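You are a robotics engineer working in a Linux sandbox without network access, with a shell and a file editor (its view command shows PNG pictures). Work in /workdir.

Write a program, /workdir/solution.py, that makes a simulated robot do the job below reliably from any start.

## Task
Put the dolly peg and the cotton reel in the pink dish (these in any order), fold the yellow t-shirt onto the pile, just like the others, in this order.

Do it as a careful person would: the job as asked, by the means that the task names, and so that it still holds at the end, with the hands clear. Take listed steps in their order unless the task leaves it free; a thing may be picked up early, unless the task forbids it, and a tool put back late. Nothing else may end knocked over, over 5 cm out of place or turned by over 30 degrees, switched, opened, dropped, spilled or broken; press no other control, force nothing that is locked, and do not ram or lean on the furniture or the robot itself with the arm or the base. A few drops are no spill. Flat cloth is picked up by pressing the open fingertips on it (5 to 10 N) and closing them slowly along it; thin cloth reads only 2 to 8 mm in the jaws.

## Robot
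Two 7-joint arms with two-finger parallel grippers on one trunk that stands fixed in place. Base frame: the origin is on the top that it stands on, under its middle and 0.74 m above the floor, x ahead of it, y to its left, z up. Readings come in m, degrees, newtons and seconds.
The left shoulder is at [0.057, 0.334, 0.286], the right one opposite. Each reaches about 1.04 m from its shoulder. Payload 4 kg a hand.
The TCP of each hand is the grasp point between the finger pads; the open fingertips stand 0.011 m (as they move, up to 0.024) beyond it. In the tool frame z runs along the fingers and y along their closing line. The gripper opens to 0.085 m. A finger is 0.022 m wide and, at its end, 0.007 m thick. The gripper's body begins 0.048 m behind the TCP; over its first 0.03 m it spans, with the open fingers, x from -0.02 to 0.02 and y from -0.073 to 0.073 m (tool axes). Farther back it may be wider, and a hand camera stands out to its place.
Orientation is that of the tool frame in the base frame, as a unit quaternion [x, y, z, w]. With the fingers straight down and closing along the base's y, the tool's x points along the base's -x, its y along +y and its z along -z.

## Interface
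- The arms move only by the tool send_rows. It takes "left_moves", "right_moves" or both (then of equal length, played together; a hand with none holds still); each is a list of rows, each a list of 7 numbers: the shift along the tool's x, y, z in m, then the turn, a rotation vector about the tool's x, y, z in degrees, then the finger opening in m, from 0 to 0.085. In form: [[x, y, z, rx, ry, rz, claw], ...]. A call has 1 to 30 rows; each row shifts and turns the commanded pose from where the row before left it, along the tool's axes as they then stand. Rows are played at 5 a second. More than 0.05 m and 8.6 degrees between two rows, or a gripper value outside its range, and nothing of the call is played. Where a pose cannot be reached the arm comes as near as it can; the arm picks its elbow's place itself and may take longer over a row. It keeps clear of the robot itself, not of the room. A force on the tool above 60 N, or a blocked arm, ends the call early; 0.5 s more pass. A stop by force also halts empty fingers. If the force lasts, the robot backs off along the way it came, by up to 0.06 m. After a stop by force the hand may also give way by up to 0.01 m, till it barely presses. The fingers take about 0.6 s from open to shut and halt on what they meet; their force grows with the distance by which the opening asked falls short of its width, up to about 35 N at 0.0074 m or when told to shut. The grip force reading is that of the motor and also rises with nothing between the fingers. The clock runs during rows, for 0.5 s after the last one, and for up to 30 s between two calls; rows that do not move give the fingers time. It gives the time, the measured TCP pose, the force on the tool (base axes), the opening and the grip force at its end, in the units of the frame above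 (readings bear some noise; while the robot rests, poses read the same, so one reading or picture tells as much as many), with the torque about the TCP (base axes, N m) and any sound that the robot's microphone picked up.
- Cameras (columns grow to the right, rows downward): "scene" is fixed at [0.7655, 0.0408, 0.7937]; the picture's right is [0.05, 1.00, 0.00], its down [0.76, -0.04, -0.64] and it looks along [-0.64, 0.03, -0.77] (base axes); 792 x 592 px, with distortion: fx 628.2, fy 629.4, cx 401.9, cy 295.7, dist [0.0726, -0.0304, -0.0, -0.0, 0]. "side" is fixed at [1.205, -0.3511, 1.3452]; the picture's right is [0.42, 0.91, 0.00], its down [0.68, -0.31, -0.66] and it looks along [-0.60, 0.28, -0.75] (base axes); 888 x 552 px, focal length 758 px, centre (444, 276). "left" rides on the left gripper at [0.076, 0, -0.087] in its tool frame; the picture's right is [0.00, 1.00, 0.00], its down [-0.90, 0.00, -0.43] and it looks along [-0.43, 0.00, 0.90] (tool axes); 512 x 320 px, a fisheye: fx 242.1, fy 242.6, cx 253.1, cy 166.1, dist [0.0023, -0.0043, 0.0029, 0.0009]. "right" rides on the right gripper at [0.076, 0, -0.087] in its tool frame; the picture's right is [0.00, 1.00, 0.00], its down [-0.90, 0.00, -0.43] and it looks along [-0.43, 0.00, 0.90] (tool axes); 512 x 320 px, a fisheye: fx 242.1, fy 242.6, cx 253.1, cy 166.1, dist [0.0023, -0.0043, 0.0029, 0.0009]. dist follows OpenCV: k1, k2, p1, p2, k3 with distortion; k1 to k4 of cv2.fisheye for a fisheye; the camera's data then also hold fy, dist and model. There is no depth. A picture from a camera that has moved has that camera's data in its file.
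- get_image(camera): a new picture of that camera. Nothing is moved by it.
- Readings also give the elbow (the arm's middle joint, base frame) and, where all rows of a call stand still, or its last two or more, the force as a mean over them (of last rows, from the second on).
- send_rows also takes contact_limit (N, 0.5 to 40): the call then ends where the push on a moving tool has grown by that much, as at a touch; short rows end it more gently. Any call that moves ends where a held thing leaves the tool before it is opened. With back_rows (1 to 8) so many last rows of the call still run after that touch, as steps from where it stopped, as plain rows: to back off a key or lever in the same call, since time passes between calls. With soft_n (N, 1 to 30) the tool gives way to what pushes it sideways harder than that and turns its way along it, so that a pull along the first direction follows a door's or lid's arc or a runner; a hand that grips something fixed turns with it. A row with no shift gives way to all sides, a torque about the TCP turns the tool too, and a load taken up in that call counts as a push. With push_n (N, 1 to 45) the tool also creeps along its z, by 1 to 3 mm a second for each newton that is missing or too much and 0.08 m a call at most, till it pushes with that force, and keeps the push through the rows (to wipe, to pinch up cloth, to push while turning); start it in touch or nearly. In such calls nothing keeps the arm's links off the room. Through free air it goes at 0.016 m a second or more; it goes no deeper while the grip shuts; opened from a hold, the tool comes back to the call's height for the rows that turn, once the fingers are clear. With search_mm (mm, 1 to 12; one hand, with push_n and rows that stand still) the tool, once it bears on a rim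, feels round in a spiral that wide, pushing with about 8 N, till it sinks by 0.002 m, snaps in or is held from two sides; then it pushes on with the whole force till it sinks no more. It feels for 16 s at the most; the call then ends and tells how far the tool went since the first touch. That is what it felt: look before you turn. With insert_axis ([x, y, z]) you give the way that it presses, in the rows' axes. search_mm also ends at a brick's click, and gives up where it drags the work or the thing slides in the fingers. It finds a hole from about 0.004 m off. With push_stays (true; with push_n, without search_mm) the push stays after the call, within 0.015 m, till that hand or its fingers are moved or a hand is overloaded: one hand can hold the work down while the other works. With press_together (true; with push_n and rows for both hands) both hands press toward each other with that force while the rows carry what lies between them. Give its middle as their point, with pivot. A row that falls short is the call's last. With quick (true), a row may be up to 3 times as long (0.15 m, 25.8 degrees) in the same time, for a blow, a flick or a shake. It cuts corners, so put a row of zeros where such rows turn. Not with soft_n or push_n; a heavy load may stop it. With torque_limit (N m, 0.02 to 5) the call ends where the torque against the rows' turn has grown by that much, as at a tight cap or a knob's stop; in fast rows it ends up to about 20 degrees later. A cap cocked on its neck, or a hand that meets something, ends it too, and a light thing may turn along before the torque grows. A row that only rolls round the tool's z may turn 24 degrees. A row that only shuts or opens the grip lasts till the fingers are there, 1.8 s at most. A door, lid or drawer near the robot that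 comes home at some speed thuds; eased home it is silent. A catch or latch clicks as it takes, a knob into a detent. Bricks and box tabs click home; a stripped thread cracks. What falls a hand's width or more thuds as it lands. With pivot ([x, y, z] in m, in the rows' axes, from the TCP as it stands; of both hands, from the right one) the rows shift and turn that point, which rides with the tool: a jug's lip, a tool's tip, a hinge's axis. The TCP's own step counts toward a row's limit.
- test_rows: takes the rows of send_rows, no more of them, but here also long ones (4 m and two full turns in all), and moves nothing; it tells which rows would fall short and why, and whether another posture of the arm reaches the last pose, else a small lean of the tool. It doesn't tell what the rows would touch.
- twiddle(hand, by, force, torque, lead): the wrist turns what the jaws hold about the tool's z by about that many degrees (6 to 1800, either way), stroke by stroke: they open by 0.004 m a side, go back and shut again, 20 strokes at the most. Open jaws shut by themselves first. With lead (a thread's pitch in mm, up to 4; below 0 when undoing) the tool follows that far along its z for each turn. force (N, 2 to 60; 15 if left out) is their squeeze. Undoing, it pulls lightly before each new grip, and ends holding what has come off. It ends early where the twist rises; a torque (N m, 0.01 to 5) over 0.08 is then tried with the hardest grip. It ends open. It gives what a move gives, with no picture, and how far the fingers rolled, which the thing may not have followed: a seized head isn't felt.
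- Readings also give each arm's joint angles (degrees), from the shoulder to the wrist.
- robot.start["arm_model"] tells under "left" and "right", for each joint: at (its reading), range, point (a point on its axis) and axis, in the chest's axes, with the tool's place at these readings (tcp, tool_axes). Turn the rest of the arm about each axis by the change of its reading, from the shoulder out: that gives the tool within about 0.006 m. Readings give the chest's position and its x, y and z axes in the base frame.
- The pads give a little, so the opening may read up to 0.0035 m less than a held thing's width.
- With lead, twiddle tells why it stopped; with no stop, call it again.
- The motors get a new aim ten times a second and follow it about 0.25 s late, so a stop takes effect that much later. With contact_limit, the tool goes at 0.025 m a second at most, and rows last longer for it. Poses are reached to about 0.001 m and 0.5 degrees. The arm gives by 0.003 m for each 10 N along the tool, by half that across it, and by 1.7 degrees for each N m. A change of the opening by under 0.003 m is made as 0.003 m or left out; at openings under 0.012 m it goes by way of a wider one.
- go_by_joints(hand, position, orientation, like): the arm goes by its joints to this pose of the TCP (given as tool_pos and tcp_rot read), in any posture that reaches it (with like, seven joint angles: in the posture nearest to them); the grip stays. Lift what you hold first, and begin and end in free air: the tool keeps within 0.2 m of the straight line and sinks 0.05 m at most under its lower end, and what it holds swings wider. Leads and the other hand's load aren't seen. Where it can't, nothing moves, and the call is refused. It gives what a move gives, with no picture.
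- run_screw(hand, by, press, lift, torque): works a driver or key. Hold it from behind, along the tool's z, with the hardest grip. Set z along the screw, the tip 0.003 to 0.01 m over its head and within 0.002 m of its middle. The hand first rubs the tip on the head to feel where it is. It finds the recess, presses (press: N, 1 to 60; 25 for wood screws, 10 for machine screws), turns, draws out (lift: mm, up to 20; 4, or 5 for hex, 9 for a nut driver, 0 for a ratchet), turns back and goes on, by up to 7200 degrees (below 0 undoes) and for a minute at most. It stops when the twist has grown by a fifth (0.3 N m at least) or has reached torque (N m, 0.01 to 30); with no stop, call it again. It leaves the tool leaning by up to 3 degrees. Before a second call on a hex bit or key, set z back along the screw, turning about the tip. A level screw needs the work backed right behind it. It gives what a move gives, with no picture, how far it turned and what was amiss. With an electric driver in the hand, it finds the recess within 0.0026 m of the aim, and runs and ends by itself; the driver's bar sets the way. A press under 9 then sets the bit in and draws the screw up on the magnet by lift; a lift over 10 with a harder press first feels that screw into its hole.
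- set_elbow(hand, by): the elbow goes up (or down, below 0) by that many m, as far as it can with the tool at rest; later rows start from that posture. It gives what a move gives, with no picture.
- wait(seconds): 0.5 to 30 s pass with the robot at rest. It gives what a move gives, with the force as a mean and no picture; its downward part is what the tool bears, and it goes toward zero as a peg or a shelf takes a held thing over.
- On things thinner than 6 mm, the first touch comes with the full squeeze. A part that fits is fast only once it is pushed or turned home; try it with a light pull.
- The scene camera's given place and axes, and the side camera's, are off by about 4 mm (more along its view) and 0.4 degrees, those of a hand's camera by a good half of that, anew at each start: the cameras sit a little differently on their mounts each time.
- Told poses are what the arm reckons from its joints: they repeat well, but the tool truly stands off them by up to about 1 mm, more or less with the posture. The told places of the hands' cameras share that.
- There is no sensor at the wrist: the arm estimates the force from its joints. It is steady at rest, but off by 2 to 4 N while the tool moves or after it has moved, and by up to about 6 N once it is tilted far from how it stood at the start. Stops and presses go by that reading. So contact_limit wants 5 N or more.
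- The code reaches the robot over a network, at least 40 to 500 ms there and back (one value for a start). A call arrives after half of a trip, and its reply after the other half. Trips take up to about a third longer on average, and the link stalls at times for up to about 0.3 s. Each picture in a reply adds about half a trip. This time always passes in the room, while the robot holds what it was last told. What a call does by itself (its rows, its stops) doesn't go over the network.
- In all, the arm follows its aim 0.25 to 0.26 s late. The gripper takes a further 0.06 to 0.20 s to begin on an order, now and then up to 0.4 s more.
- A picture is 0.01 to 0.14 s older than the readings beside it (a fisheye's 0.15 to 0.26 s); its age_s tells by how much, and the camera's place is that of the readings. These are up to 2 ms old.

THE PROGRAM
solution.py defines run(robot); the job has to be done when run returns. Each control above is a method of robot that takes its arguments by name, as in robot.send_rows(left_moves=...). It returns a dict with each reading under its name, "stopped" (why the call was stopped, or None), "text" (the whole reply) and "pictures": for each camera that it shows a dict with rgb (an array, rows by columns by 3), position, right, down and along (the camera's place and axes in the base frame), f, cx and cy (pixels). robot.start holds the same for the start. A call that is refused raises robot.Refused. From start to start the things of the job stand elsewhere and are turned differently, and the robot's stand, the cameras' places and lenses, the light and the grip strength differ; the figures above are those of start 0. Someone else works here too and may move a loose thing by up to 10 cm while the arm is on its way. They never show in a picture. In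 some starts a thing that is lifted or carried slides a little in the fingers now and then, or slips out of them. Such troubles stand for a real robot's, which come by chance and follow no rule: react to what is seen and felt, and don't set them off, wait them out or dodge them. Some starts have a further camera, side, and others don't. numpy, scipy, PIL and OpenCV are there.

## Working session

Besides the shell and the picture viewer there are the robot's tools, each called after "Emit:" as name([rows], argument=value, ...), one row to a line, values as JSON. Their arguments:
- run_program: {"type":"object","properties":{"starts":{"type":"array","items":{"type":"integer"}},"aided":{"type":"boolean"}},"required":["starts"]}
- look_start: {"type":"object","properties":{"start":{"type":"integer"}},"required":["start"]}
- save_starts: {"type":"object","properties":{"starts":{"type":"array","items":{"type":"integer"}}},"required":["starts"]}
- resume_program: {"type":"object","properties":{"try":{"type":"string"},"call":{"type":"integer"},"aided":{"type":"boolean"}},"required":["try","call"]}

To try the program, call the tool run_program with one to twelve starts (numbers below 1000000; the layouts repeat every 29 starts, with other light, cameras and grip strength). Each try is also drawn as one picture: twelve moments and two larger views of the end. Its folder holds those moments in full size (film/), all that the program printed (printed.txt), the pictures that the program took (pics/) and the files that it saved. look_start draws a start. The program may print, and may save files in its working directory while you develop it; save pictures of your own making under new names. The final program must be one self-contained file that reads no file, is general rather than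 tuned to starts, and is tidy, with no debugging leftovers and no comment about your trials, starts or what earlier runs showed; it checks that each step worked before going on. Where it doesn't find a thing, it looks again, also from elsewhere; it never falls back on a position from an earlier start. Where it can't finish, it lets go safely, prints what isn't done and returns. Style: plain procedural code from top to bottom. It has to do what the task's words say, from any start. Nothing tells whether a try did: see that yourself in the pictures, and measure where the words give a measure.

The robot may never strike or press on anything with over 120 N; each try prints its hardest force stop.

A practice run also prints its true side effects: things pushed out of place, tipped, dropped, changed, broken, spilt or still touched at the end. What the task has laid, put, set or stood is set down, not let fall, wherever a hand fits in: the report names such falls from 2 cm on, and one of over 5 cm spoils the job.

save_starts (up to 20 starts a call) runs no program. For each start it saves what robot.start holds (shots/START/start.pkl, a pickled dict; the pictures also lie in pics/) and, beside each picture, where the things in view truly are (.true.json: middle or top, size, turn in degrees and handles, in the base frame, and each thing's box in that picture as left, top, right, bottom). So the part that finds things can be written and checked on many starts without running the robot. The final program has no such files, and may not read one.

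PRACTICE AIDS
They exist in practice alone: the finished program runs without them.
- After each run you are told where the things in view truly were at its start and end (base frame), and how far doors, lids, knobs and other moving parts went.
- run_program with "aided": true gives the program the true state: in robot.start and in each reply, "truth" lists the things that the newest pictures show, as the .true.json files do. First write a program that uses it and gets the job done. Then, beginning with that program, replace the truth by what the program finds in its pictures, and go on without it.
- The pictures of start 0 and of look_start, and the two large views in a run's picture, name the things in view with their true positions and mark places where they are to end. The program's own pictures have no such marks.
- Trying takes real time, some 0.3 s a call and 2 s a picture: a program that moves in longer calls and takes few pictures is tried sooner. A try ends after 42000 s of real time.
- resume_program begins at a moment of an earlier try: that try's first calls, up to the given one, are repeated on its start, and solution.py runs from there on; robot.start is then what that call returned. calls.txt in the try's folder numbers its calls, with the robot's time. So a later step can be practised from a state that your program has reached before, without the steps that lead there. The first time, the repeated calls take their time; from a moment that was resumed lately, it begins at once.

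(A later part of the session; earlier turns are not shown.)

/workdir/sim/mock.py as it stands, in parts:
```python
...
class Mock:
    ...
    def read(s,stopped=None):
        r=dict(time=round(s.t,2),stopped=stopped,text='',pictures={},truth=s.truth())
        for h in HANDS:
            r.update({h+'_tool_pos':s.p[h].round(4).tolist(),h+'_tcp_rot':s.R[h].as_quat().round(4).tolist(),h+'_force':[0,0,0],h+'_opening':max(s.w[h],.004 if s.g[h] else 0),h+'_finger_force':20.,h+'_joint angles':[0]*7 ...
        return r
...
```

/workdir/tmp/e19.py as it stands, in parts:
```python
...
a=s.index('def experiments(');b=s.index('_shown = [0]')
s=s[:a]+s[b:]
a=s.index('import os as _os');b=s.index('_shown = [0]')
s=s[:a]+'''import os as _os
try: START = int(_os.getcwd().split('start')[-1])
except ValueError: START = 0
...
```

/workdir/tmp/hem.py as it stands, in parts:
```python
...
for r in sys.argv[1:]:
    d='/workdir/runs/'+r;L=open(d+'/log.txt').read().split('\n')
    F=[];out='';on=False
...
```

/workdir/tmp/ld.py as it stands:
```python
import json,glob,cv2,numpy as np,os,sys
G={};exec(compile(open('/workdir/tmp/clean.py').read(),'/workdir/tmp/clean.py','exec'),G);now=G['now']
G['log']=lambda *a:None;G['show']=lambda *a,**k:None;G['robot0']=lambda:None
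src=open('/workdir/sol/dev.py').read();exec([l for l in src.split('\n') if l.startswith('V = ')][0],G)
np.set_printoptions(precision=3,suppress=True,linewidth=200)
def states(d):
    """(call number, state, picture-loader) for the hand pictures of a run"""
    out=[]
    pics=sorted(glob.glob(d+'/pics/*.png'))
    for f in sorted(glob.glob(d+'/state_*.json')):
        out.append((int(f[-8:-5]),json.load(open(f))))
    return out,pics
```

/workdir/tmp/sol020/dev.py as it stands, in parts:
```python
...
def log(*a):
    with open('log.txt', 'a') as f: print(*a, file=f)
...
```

View /workdir/tmp/o.png

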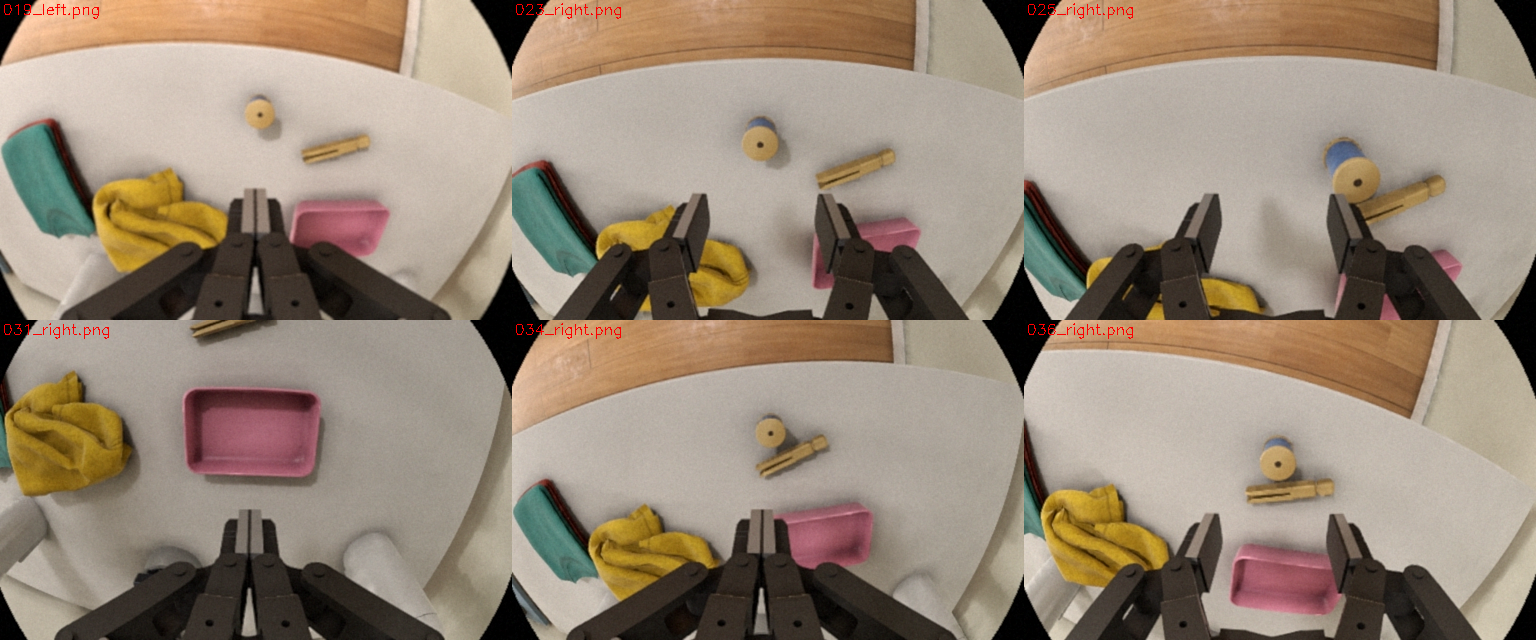

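```bash
cd /workdir/tmp; python - <<'E'
import glob,cv2,numpy as np,re
rows=[]
for d in sorted(glob.glob('/workdir/runs/020_start*')):
    s=d.split('start')[1];shows=[l.split()[1:5] for l in open(d+'/log.txt') if l.startswith('SHOW')]
    def im(i,kind,crop):
        f=glob.glob(d+'/v%02d_*_%s.png'%(i+1,kind))[0];a=cv2.imread(f);h=a.shape[0]//2;a=cv2.resize(a[h-crop:h+crop,h-crop:h+crop],(200,200),interpolation=cv2.INTER_CUBIC)
        cv2.putText(a,f'{s}/{i+1} {shows[i][0]}',(2,12),0,.45,(0,0,255),1);return a
    for i,w in enumerate(shows):
        if w[0]=='folded' and float(w[2])>.3:
            P=[j for j in range(i+1,len(shows)) if shows[j][0]=='folded'][:1];E=[j for j in range(i+1,len(shows)) if shows[j][0]=='end'][:2]
            if P and s!='58':
                r=[im(P[0],'top',75)]+[im(j,'top',90) for j in E if not any(shows[k][0]=='trail' for k in range(i,j))]
                rows.append(np.hstack(r+[np.zeros((200,200,3),'u1')]*(3-len(r))))
while len(rows)%3: rows.append(0*rows[0])
cv2.imwrite('o.png',np.vstack([np.hstack(rows[i:i+3]) for i in range(0,len(rows),3)]))
E
cat hem.py | cut -c1-220
```

```text
from ld import *
import re,ast
unit=G['unit']
for r in sys.argv[1:]:
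    d='/workdir/runs/'+r;L=open(d+'/log.txt').read().split('\n')
    F=[];out='';on=False
    for i,l in enumerate(L):
        if l.startswith('SHOW folded'): F.append((list(map(float,l.split()[2:5])),ast.literal_eval(l[l.index('{'):])))
        if l.startswith('spots'):
            on=True;sp=np.array(re.findall(r'\[(.*)\]',l)[0].split(),float).reshape(2,2);strip=[f for f in F if f[0][1]>.3][-1][0];sz,T=F[-1]
        if on and l.startswith('pair'):
            v=[np.array(x.split(),float) for x in re.findall(r'\[([^\]]*)\]',l)];h=re.findall(r'left|right',l);p0,p1=v[0][:2],v[2][:2]
            ang=np.arctan2(*(p1-p0)[::-1])-np.arctan2(*(sp[1]-sp[0])[::-1])+np.pi/2
            fr=(p0-G['place']((0,ang),sp[0]),ang)
            loc=lambda p:G['local'](fr,np.array(p)[...,:2])+[0,sz[1]/2]
            hem=loc(T['own_corners'][:2]);hem=hem[np.argsort(hem[:,0])]
            out=f'{r[:3]}/{r[9:]:4s} strip {strip[0]:.3f} {strip[1]:.3f} packet {sz[0]:.3f} {sz[1]:.3f} 2L-Ls {2*sz[1]-strip[1]:6.3f} hem {hem.ravel()} neck {loc(T["neck"])} spots {(sp+[0,sz[1]/2]).ravel()} {h[0][0]}{h[1
            h0=h[0][0]
        if on and re.match(r'\d+ t=',l) and ('push_n' in l or 'carry' in l):
            w=[re.findall(r' o([0-9.]+)',L[i+k])[0] for k in (1,2) if re.match(r'\s+[lr] \[',L[i+k])]
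            out+=('P' if 'push_n' in l else 'c')+'/'.join('%.1f'%(1000*float(x)) for x in (w if h0=='l' else w[::-1]))+' '
        if on and l.startswith('SHOW lifted'): out+='L'+l.split()[2]+' '
        if on and (l.startswith('END') or l.startswith('SHOW folded')): print(out);on=False
```

View /workdir/tmp/o.png

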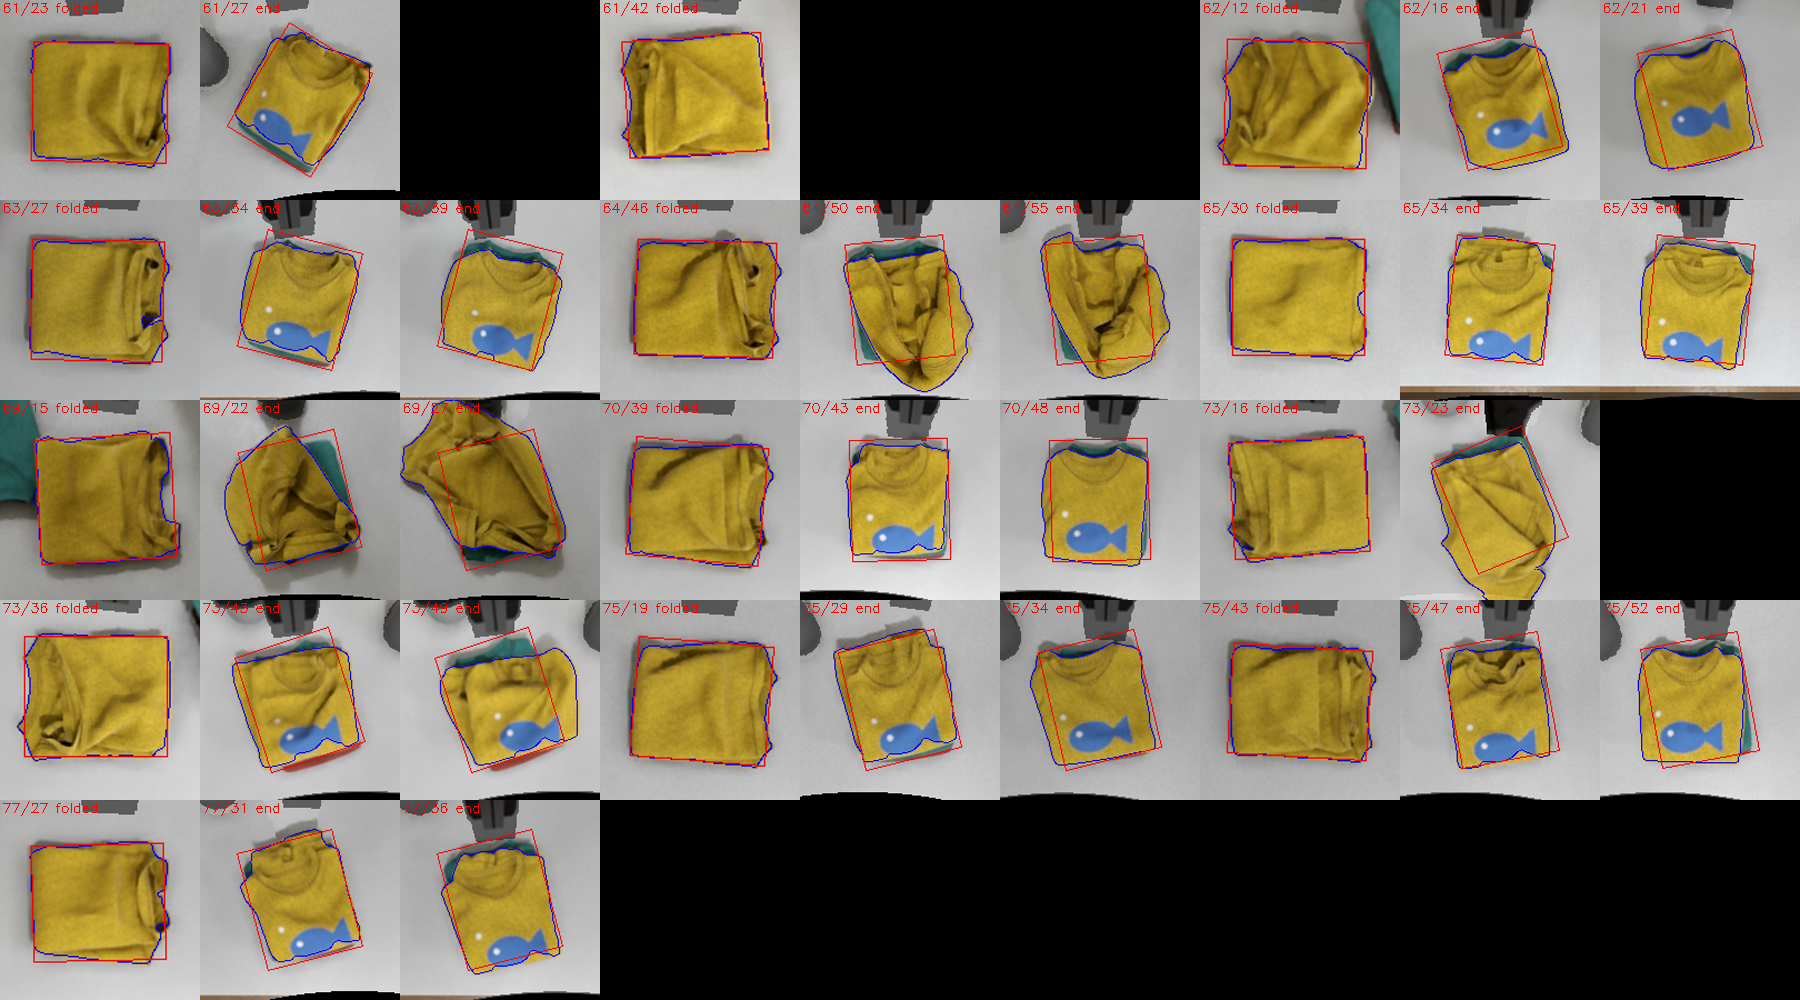

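```bash
cd /workdir/tmp; python - <<'E'
s=open('hem.py').read()
a=s.index("            out=f'{r[:3]}");b=s.index('\n',a)
s=s[:a]+"            mm=lambda v:' '.join('%3.0f'%(1000*x) for x in np.ravel(v))\n            out=f'{r[1:3]}/{r[9:]:3s} {\"R\" if v[0][2]>.03 else \"T\"} S {mm(strip[:2])} P {mm(sz[:2])} 2L-Ls {mm(2*sz[1]-strip[1])} hem {mm(hem[:,1])} neck {mm(loc(T[\"neck\"])[1])} spots {mm(sp[:,1]+sz[1]/2)} c{l.split()[1]} lean %2.0f %2.0f '%tuple(np.degrees([np.linalg.norm(v[0][4:]),np.linalg.norm(v[2][4:])]))"+s[b:]
open('hem2.py','w').write(s)
E
python hem2.py $(cd ../runs; ls -d 019_* 020_*) | cut -c1-200
```

```text
19/30  T S 190 409 P 174 216 2L-Ls  23 hem  40  52 neck   3 spots  24  23 c1.10 lean 26 23 P5.9/3.3 c4.0/2.6 L0 c4.0/2.6 c3.6/2.6 
19/303 T S 152 408 P 155 215 2L-Ls  22 hem  29  83 neck  11 spots  38  30 c0.54 lean 34 16 P4.7/6.2 c4.3/4.7 L0 c3.9/4.7 c3.9/4.7 
19/32  T S 170 411 P 183 205 2L-Ls  -1 hem   8  23 neck   1 spots  30  30 c1.09 lean 41 23 P9.0/8.3 c7.7/7.0 L0 c6.7/6.7 c6.4/6.7 
19/33  T S 184 418 P 193 206 2L-Ls  -6 hem  58  42 neck   2 spots  28  29 c2.40 lean 26 10 P4.7/4.7 c4.7/4.4 L0 c4.7/4.4 c4.4/3.9 c4.4/3.9 
19/37  T S 162 405 P 162 220 2L-Ls  35 hem  28  38 neck  -2 spots  23  22 c0.59 lean 26 34 P6.7/4.1 c5.9/4.1 L97 c5.2/3.7 c5.2/3.7 
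19/39  T S 154 401 P 157 213 2L-Ls  25 hem  48  42 neck  -2 spots  24  22 c0.38 lean 11 26 P6.4/6.8 c4.0/6.0 L0 c4.0/5.2 c4.0/5.2 
19/43  T S 182 414 P 184 212 2L-Ls  10 hem  34  52 neck   2 spots  37  27 c0.91 lean 34 34 P5.9/7.2 c5.2/6.5 L0 c4.9/4.3 c4.3/4.3 
19/51  T S 180 410 P 182 212 2L-Ls  14 hem  36  52 neck  -1 spots  31  25 c0.85 lean 41 16 P3.3/5.9 c2.9/4.8 L0 c2.4/4.8 c2.4/4.8 
19/55  T S 160 404 P 160 204 2L-Ls   4 hem  45  34 neck   3 spots  31  21 c0.73 lean 34 26 P4.4/4.0 c3.6/3.6 L0 c2.7/3.6 c2.7/3.6 
19/60  T S 180 416 P 183 211 2L-Ls   6 hem  38  31 neck  -3 spots  30  27 c0.84 lean 34 34 P7.6/7.6 c6.3/6.7 L0 c4.8/5.3 c4.8/5.3 c4.8/5.3 
20/61  T S 173 409 P 178 201 2L-Ls  -7 hem   9   4 neck   5 spots  32  25 c1.67 lean 49 34 P7.2/7.9 c6.5/6.8 L0 c4.3/6.1 c4.3/6.1 c4.3/6.5 
20/61  T S 173 409 P 186 196 2L-Ls -17 hem 229 190 neck 207 spots  23  33 c0.09 lean  0  4 P2.9/3.2 c2.5/3.2 
20/61  T S 174 416 P 175 208 2L-Ls   0 hem  26  14 neck   3 spots  32  24 c1.15 lean 41 30 P4.0/6.8 c3.6/6.1 L633 c3.6/6.1 
20/61  T S 174 416 P 178 206 2L-Ls  -4 hem  12  14 neck   3 spots  33  19 c1.10 lean 38 27 P8.6/6.8 c7.6/4.3 L334 c7.6/4.3 
20/62  T S 178 415 P 187 213 2L-Ls  11 hem  46  23 neck   0 spots  40  19 c1.36 lean 26 41 P3.9/3.9 c3.5/3.5 L61 c3.1/3.5 c2.7/3.5 
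20/62  R S 178 415 P 186 202 2L-Ls -11 hem  12  18 neck   1 spots  24  36 c0.40 lean 10 30 P6.2/7.0 c5.1/6.2 L0 c5.1/6.2 c5.1/6.2 
20/63  T S 175 407 P 180 197 2L-Ls -13 hem   7  21 neck  -1 spots  30  28 c0.39 lean 26 19 P4.1/7.6 c3.6/6.9 L422 c3.6/6.9 
20/63  T S 175 407 P 186 197 2L-Ls -13 hem   7  16 neck  -3 spots  34  27 c0.44 lean 20 27 P6.4/8.4 c4.8/7.6 L0 c4.3/7.1 c4.3/7.1 
20/63  R S 175 407 P 190 185 2L-Ls -37 hem   9  16 neck  16 spots  22  36 c0.31 lean 10 26 P9.2/4.1 c8.4/4.1 L0 c8.4/4.1 c8.4/4.1 
20/64  T S 176 417 P 172 209 2L-Ls   1 hem   8  42 neck   6 spots  21  27 c0.38 lean 26 23 P4.8/3.2 c4.0/3.2 L21 c3.6/3.2 c3.6/3.2 
20/64  R S 176 417 P 185 251 2L-Ls  85 hem  30  -1 neck 154 spots  48  23 c0.30 lean 10 22 P8.8/3.6 c7.2/3.6 L0 c7.2/3.6 c7.2/3.6 
20/65  T S 172 407 P 174 198 2L-Ls -11 hem  -4  -2 neck   3 spots  27  25 c0.37 lean 26 19 P8.5/8.5 c6.5/6.7 L0 c6.0/6.5 c6.0/6.7 
20/65  R S 172 407 P 177 208 2L-Ls   9 hem  14  14 neck  38 spots  30  29 c0.24 lean 16 16 P7.3/7.5 c6.5/6.7 L0 c6.5/6.5 c6.5/6.5 
20/69  T S 181 412 P 187 203 2L-Ls  -6 hem  -7  20 neck  16 spots  23  34 c0.54 lean 10 30 P6.8/6.8 c4.8/5.3 L724 c4.8/4.8 
20/69  T S 181 412 P 198 202 2L-Ls  -8 hem  -8  21 neck  25 spots  18  33 c1.77 lean 13 27 P4.8/6.8 c4.4/6.5 L0 c4.1/4.4 c4.1/4.4 
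20/69  R S 181 412 P 190 230 2L-Ls  48 hem  81  32 neck 116 spots  53  20 c0.22 lean 13 10 P7.7/7.1 c4.8/6.8 L0 c4.8/6.8 c4.8/6.8 
20/70  T S 174 408 P 177 200 2L-Ls  -8 hem   1  31 neck   0 spots  27  26 c0.47 lean 23 23 P3.9/7.2 c3.6/6.9 L0 c3.3/6.3 c3.3/6.3 
20/70  R S 174 408 P 173 188 2L-Ls -32 hem   9  -1 neck  23 spots  31  23 c0.51 lean 10 37 P7.2/6.3 c6.3/6.0 L0 c6.3/5.1 c6.3/5.1 
20/73  T S 170 415 P 174 202 2L-Ls -11 hem  -3  -4 neck  -2 spots  26  33 c0.69 lean 37 16 P6.4/6.7 c5.3/6.4 L459 c5.3/6.4 
20/73  T S 170 415 P 182 200 2L-Ls -15 hem  -5  -6 neck   0 spots  28  18 c0.64 lean 34 24 P8.1/5.6 c6.4/4.8 L0 c5.9/4.5 c5.9/4.5 
20/73  T S 178 417 P 180 214 2L-Ls  11 hem  24  27 neck   1 spots  29  27 c0.82 lean 41 19 P3.9/3.9 c3.6/3.9 L481 c3.6/3.9 
20/73  T S 178 417 P 189 214 2L-Ls  11 hem  15  28 neck  -0 spots  33  25 c0.85 lean 34 27 P6.4/3.9 c5.9/3.9 L0 c4.8/3.1 c4.8/3.1 
20/73  R S 178 417 P 200 187 2L-Ls -43 hem   7 -11 neck   6 spots  30  25 c1.92 lean 23 26 P0.0/0.0 P0.0/0.0 P0.0/0.0 
20/73  R S 178 417 P 201 187 2L-Ls -43 hem   5 -12 neck   4 spots  24  21 c1.84 lean 53 13 P7.6/4.5 c6.4/3.9 L0 c6.4/3.9 c5.9/3.9 
20/75  T S 176 412 P 178 203 2L-Ls  -6 hem   5  18 neck   4 spots  21  31 c0.33 lean 30 19 P6.4/4.5 c4.8/4.0 L1769 c4.8/4.0 
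20/75  T S 176 412 P 180 200 2L-Ls -12 hem  10   5 neck   5 spots  19  23 c0.41 lean 27 27 P5.1/4.0 c4.8/4.0 L1092 c5.1/4.0 
20/75  T S 176 412 P 192 200 2L-Ls -12 hem   2   2 neck   4 spots  24  24 c0.32 lean 29 17 P7.2/6.7 c6.7/6.4 L0 c6.4/6.4 c6.1/6.4 
20/75  R S 176 412 P 189 205 2L-Ls  -2 hem  12   8 neck  34 spots  25  26 c0.64 lean 11 41 P0.3/3.5 P6.1 c3.2/3.2 L0 c3.2/2.9 c3.2/2.9 
20/75  T S 163 417 P 164 208 2L-Ls  -1 hem  31  30 neck  -0 spots  22  30 c0.46 lean 30 23 P4.0/7.2 c3.5/6.7 L0 c3.5/6.4 c3.5/6.4 
20/75  R S 163 417 P 167 201 2L-Ls -15 hem  10  16 neck  45 spots  34  21 c0.45 lean 10 30 P7.2/7.2 c6.1/6.7 L0 c6.1/6.4 c6.1/6.4 
20/77  T S 173 413 P 174 198 2L-Ls -17 hem  -5  15 neck   8 spots  40  25 c0.31 lean 26 19 P4.4/7.2 c3.6/6.5 L0 c3.2/6.1 c3.6/6.5 
20/77  R S 173 413 P 176 206 2L-Ls  -1 hem  15  15 neck  39 spots  25  30 c0.22 lean 13 19 P4.4/6.1 c4.0/4.7 L0 c4.0/4.7 c4.0/4.7 
```

```bash
cd /workdir; wc -l sol/*; cat sol/build.sh; cat sol/1_motion.py
```

```text
  322 sol/1_motion.py
  166 sol/2_sight.py
  365 sol/3_things.py
  581 sol/4_cloth.py
   65 sol/9_run.py
    1 sol/build.sh
   91 sol/dev.py
    1 sol/variants.py
 1592 total
cd /workdir/sol; cat [1-9]_*.py > /workdir/tmp/clean.py; cat /workdir/tmp/clean.py dev.py > /workdir/solution.py; python -c "import ast;ast.parse(open('/workdir/solution.py').read())"
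"""Put the dolly peg and the cotton reel in the dish, then fold the t-shirt onto the pile.

A hand's pose is [x, y, z, heading, lean x, lean y]: the place of the shut fingertips, the
direction of the hand's camera (the jaws close across it) and how the fingers lean from
straight down, in radians. A flat thing's frame is (origin, angle of its second axis).
"""
import cv2
import numpy as np
from scipy.spatial.transform import Rotation

HANDS = ("left", "right")
OTHER = {"left": "right", "right": "left"}
SIDE = {"left": 1.0, "right": -1.0}
SHOULDER = {"left": np.array([0.06, 0.334, 0.286]), "right": np.array([0.06, -0.334, 0.286])}
TRUNK = np.array([-0.03, 0.0])
UPPER_ARM, FOREARM, HAND, TIP = 0.4208, 0.3143, 0.334, 0.024

# Balls that stand for a hand: place in the tool frame from the fingertips, and radius.
HAND_BALLS = np.array([
    [0, 0, -0.02, 0.02], [0, 0.035, -0.08, 0.03], [0, -0.035, -0.08, 0.03],
    [0, 0, -0.14, 0.045], [0, 0, -0.2, 0.045], [0, 0, -0.27, 0.048], [0, 0, -HAND, 0.052],
    [0.076, 0, -0.115, 0.022], [0.055, 0.02, -0.2, 0.033], [0.055, -0.02, -0.2, 0.033]])
RADII = np.r_[HAND_BALLS[:, 3], [0.046] * 4, [0.056], [0.046] * 4, [0.056], [0.047] * 4]
PITCHES = np.radians(np.arange(-52, 53, 4))

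now = {}  # what is known at present: readings, grips, pictures and the things found


# ---------------------------------------------------------------- geometry

def unit(angle):
    return np.array([np.cos(angle), np.sin(angle)])


def bearing(vector):
    return np.arctan2(vector[1], vector[0])


def wrap(angle, period=2 * np.pi):
    return (angle + period / 2) % period - period / 2


def place(frame, points):
    """Base coordinates of points given across and along a flat thing."""
    origin, angle = frame
    return origin + np.asarray(points) @ np.array([unit(angle - np.pi / 2), unit(angle)])


def local(frame, points):
    origin, angle = frame
    return (np.asarray(points) - origin) @ np.array([unit(angle - np.pi / 2), unit(angle)]).T


def rectangle(size):
    return np.array([[1, 1], [1, -1], [-1, -1], [-1, 1]]) * np.array(size) / 2


def gap_to(frame, size, points):
    """How far points lie outside a rectangle (below zero inside it)."""
    out = np.abs(local(frame, points)) - np.array(size) / 2
    return np.linalg.norm(np.maximum(out, 0), axis=-1) + np.minimum(out.max(axis=-1), 0)


# ---------------------------------------------------------------- the arms

def rotation(poses):
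    poses = np.atleast_2d(poses)
    zero = np.zeros(len(poses))
    lean = Rotation.from_rotvec(np.c_[poses[:, 5], -poses[:, 4], zero])
    return lean * Rotation.from_quat(np.c_[np.cos(poses[:, 3] / 2), np.sin(poses[:, 3] / 2), zero, zero])


def note(reply):
    """Keep the readings of a reply, with each hand's pose in this program's terms."""
    now["reply"] = reply
    for hand in HANDS:
        turn = Rotation.from_quat(reply[hand + "_tcp_rot"])
        axis = turn.apply([0, 0, 1])
        tip = np.array(reply[hand + "_tool_pos"]) + TIP * axis
        lean = np.arccos(np.clip(-axis[2], -1, 1)) * unit(bearing(axis))
        camera = (Rotation.from_rotvec([-lean[1], lean[0], 0]) * turn).apply([1, 0, 0])
        outward = bearing(tip - HAND * axis - SHOULDER[hand])
        now[hand] = np.r_[tip, outward + wrap(bearing(camera) - outward), lean]
    return reply


def skeleton(hand, poses):
    """Centres of the balls that stand for an arm with its elbow up, for each pose."""
    poses = np.atleast_2d(poses)
    axes = rotation(poses).as_matrix()
    balls = poses[:, None, :3] + np.einsum("nij,kj->nki", axes, HAND_BALLS[:, :3])
    shoulder, wrist = SHOULDER[hand], balls[:, 6]
    span = wrist - shoulder
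    flat, far = np.linalg.norm(span[:, :2], axis=1) + 1e-9, np.linalg.norm(span, axis=1)
    opening = (UPPER_ARM ** 2 + far ** 2 - FOREARM ** 2) / (2 * UPPER_ARM * far)
    rise = np.arctan2(span[:, 2], flat) + np.arccos(np.clip(opening, -1, 1))
    elbow = shoulder + UPPER_ARM * np.c_[span[:, :2] * (np.cos(rise) / flat)[:, None], np.sin(rise)]
    share = np.arange(1, 6)[None, :, None] / 5
    column = shoulder * np.c_[np.ones((4, 2)), [0.75, 0.5, 0.25, 0.05]]
    return np.concatenate([balls, wrist[:, None] + (elbow - wrist)[:, None] * share,
                           elbow[:, None] + (shoulder - elbow)[:, None] * share,
                           np.broadcast_to(column, (len(poses), 4, 3))], axis=1)


def strain(hand, poses, other_pose=None):
    """Cost of poses for nearing a joint limit, the robot, the table or a wall; 1 is tight."""
    poses = np.atleast_2d(poses)
    balls = skeleton(hand, poses)
    wrist, elbow = balls[:, 6], balls[:, 14]
    span = wrist - SHOULDER[hand]
    far = np.linalg.norm(span, axis=1)
    forearm, (camera, _, fingers) = (wrist - elbow) / FOREARM, rotation(poses).as_matrix().transpose(2, 0, 1)
    bend = np.arccos(np.clip(np.sum(forearm * fingers, axis=1), -1, 1))
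    outward = np.arctan2(span[:, 1], span[:, 0])
    droop = np.sum(np.cross(forearm, fingers)[:, :2] * unit(outward + np.pi / 2).T, axis=1)
    twist = np.arctan2(np.sum(np.cross(camera, forearm) * fingers, axis=1), np.sum(camera * forearm, axis=1))
    roll = poses[:, 3] - outward
    roll += wrap(twist - roll) * np.clip(droop / 0.3, 0, 1)
    excess = [(far - 0.70) / 0.022, (0.29 - far) / 0.025, (bend - 1.85) / 0.14, (0.25 - droop) / 0.4,
              (0.16 - np.linalg.norm(span[:, :2], axis=1)) / 0.06, (np.abs(roll) - 2.5) / 0.4]
    cost = sum(np.maximum(term, 0) ** 2 for term in excess)

    def crowding(gaps, wanted):
        return np.maximum(1 - gaps.reshape(len(poses), -1).min(axis=1) / wanted, 0) ** 2

    def between(mine, fixed, radii):
        squares = (mine ** 2).sum(-1)[..., None] + (fixed ** 2).sum(-1) - 2 * mine @ fixed.T
        return np.sqrt(np.maximum(squares, 0)) - RADII[:mine.shape[1], None] - radii

    moving, radii = balls[:, :19], RADII[:19]
    others = skeleton(OTHER[hand], now[OTHER[hand]] if other_pose is None else other_pose)[0]
    cost += 3 * crowding(between(moving, others, RADII), 0.05)
    cost += 3 * crowding(between(balls[:, :10], balls[0, 19:], RADII[19:]), 0.035)
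    cost += 3 * crowding(np.linalg.norm(moving[..., :2] - TRUNK, axis=2) - radii - 0.035, 0.04)
    cost += 3 * crowding(moving[:, 1:, 2] - radii[1:], 0.025)
    low, high = now["room"]
    inside = np.minimum(moving[..., :2] - low, high - moving[..., :2]).min(axis=2)
    return cost + 3 * crowding(inside - radii, 0.03)


def easiest(hand, poses, other_pose=None, extra=0.0):
    """The least strained of some poses, upright ones first, and its cost."""
    poses = np.asarray(poses)
    cost = strain(hand, poses, other_pose) + 0.6 * (poses[:, 4:] ** 2).sum(axis=1) + extra
    return poses[np.argmin(cost)].copy(), cost.min()


def level_poses(point, headings, pitches=PITCHES):
    """Poses at a point that keep both fingertips equally high, either way round."""
    return np.array([[*point, heading, *(pitch * unit(heading))]
                     for given in headings for heading in wrap(given, np.pi) + np.pi * np.array([-1, 0, 1])
                     for pitch in pitches])


def relax(hand, pose, before, other_pose):
    """The pose with the lean, not far from the one before, that eases the arm most."""
    steps = np.radians([-27, -19, -12, -7, -3, 0, 3, 7, 12, 19, 27])
    change = np.stack(np.meshgrid(steps, steps), axis=-1).reshape(-1, 2)
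    poses = np.c_[np.tile(pose[:4], (len(change), 1)), before[4:6] + change]
    return easiest(hand, poses, other_pose, 0.6 * (change ** 2).sum(axis=1))[0]


def eased(hand, pose, other_pose):
    """The pose as it is, or leaning otherwise if it strains the arm."""
    return relax(hand, pose, pose, other_pose) if strain(hand, pose, other_pose)[0] > 0.6 else pose


def part_way(hand, begin, goal, share):
    """A pose part of the way to another; a wide swing goes round the front of the arm's base."""
    pose = begin + share * (goal - begin)
    spokes = np.array([begin[:2], goal[:2]]) - SHOULDER[hand][:2]
    angles = bearing(spokes.T)
    if abs(angles[1] - angles[0]) > 1.7:
        radius = max(np.interp(share, (0, 1), np.linalg.norm(spokes, axis=1)), 0.28 * np.sin(np.pi * share))
        pose[:2] = SHOULDER[hand][:2] + radius * unit(np.interp(share, (0, 1), angles))
    return pose


def plan(ways, start=None):
    """Poses and openings, close together, along the hands' ways.

    A way is a list of (target, opening). A target is [x, y, z], with a heading, or with a
    heading and a lean; None keeps the pose or the opening.
    """
    last = {hand: np.r_[(start or now)[hand], now["grip"][hand]] for hand in HANDS}
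    track = [dict(last)]
    for leg in zip(*ways.values()):
        begin, goal, given = dict(last), {}, {}
        for hand, (target, opening) in zip(ways, leg):
            target = last[hand][:6] if target is None else np.asarray(target, float)
            goal[hand] = np.r_[target, last[hand][len(target):6], last[hand][6] if opening is None else opening]
            given[hand] = len(target) == 6
        middle = {hand: part_way(hand, begin[hand], goal[hand], 0.5) for hand in ways}
        parts = max(max(np.linalg.norm(middle[hand][:3] - begin[hand][:3]) / 0.04,
                        abs(goal[hand][3] - begin[hand][3]) / 0.5, 1) for hand in ways)
        for share in np.linspace(0, 1, int(np.ceil(parts)) + 1)[1:]:
            for hand in ways:
                pose = part_way(hand, begin[hand], goal[hand], share)[:6]
                if not given[hand]:
                    pose = relax(hand, pose, last[hand], last[OTHER[hand]][:6])
                elif share < 1:
                    pose = eased(hand, pose, last[OTHER[hand]][:6])
                last[hand] = np.r_[pose, goal[hand][6]]
            track.append(dict(last))
    return {hand: np.array([step[hand] for step in track]) for hand in ways}


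def tightest(tracks):
    """The greatest strain on both arms together along their tracks."""
    return max(strain("left", left[:6], right[:6])[0] + strain("right", right[:6], left[:6])[0]
               for left, right in zip(tracks["left"], tracks["right"]))


def in_rows(tracks, pace):
    """The tracks in steps that fit a row, and the rows for these steps."""
    rows_needed = 0
    for track in tracks.values():
        turns = rotation(track)
        tcp = track[:, :3] - TIP * turns.apply([0, 0, 1])
        rows_needed = np.maximum(rows_needed, np.maximum(
            np.linalg.norm(np.diff(tcp, axis=0), axis=1) / pace, (turns[:-1].inv() * turns[1:]).magnitude() / 0.135))
    clock = np.r_[0, np.cumsum(rows_needed + 1e-3)]
    ticks = np.linspace(0, clock[-1], int(np.ceil(clock[-1])) + 1)
    steps, rows = {}, {}
    for hand, track in tracks.items():
        poses = np.array([np.interp(ticks, clock, column) for column in track[:, :6].T]).T
        steps[hand] = np.c_[poses, track[np.minimum(np.searchsorted(clock, ticks), len(track) - 1), 6]]
        turns = rotation(poses)
        shifts = turns[:-1].inv().apply(np.diff(poses[:, :3] - TIP * turns.apply([0, 0, 1]), axis=0))
        rows[hand] = np.c_[shifts, np.degrees((turns[:-1].inv() * turns[1:]).as_rotvec()), steps[hand][1:, 6]]
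    return steps, rows


def move(robot, ways, pace=0.045, **options):
    """Play the ways of one or both hands, passing over steps out of reach; true if they got to their ends."""
    tracks, stuck = plan(ways), 0
    for _ in range(8):
        steps, rows = in_rows(tracks, pace)
        reply = note(robot.send_rows(**{hand + "_moves": rows[hand][:30].tolist() for hand in ways}, **options))
        misses = sum(np.linalg.norm((steps[hand][1:31, :6] - now[hand]) * [1, 1, 1, 0.05, 0.05, 0.05], axis=1)
                     for hand in ways)
        short = misses[-1] > 0.012 * len(ways)
        reached = 1 + np.argmin(misses) if short else len(misses)
        for hand in ways:
            now["grip"][hand] = steps[hand][reached, 6]
        last = len(steps[hand]) - 1
        stuck = stuck + 1 if short and reached == 1 else 0
        if reply["stopped"] or reached == last or stuck == 3:
            return not reply["stopped"] and not short
        tracks = {hand: np.vstack([np.r_[now[hand], now["grip"][hand]], steps[hand][min(reached + 1 + 3 * short, last):]])
                  for hand in ways}
    return False


def set_grip(robot, openings, **options):
    """Stand still and take each hand through its list of openings."""
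    rows = {hand + "_moves": [[0, 0, 0, 0, 0, 0, float(width)] for width in widths]
            for hand, widths in openings.items()}
    for hand, widths in openings.items():
        now["grip"][hand] = widths[-1]
    return not note(robot.send_rows(**rows, **options))["stopped"]


def width_in(hand):
    return now["reply"][hand + "_opening"]


def raised(pose, by):
    return np.asarray(pose, float) + np.r_[0, 0, by, np.zeros(len(pose) - 3)]


def at_height(pose, height):
    return raised(pose, height - pose[2])


def lower(robot, hand, pose):
    """Bring a hand gently down to a pose; false if it bears on something on the way."""
    idle = now["reply"][hand + "_force"][2]
    move(robot, {hand: [(pose, None)]}, contact_limit=8)
    for _ in range(14):  # the arm's own drag can pass for a touch, so the force at rest decides
        if now[hand][2] < pose[2] + 0.003 or now["reply"][hand + "_force"][2] > idle + 8:
            break
        move(robot, {hand: [(at_height(pose, max(pose[2], now[hand][2] - 0.004)), None)]})
    return now[hand][2] < pose[2] + 0.006


def rest_pose(hand):
    return np.array([0.46, SIDE[hand] * 0.26, 0.36, 0.0, 0.0, 0.0])


def stand_up(robot, hand, pose):
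    """Bring a free hand to a pose high over the table, with the elbow up and the wrist unwound."""
    outward = bearing(skeleton(hand, pose)[0, 6] - SHOULDER[hand])
    swing, roll = -SIDE[hand] * np.degrees([outward, pose[3] - outward])
    try:
        note(robot.go_by_joints(hand=hand, position=(pose[:3] - TIP * rotation(pose).apply([0, 0, 1])[0]).tolist(),
                                orientation=rotation(pose).as_quat()[0].tolist(), like=[swing, 10, 0, 95, 0, 75, roll]))
    except robot.Refused:
        move(robot, {hand: [(pose, None)]})


def clear_ways(goals):
    """Ways up and over to poses: for two hands that would meet, one after the other, the first by the front."""
    up = {hand: (at_height(now[hand][:3], 0.13) if now[hand][2] < 0.11 else None, None) for hand in goals}
    choices, stay = [{hand: [up[hand], (goal, 0.0)] for hand, goal in goals.items()}], (None, None)
    if len(goals) == 1 or tightest(plan(choices[0])) < 2.5:
        return choices[0]
    for first, second in (HANDS, HANDS[::-1]):
        for front in (None, [0.47, now[first][1], 0.3]):
            choices.append({first: [up[first], (front, None), (goals[first], 0.0), stay],
                            second: [up[second], stay, stay, (goals[second], 0.0)]})
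    return min(choices, key=lambda ways: tightest(plan(ways)) + 0.3 * (ways is not choices[0]))


def travel(robot, goals):
    """Take free hands to poses with their fingers shut; by the joints where rows leave an arm awry."""
    move(robot, clear_ways(goals))
    for hand, goal in goals.items():
        angles = now["reply"][hand + "_joint angles"]
        awry = abs(angles[2]) > 25 or abs(angles[4]) > 90 or angles[5] < 0
        if now[hand][2] > 0.12 and goal[2] > 0.17 and (awry or np.linalg.norm(now[hand][:3] - goal[:3]) > 0.03):
            stand_up(robot, hand, goal)
```

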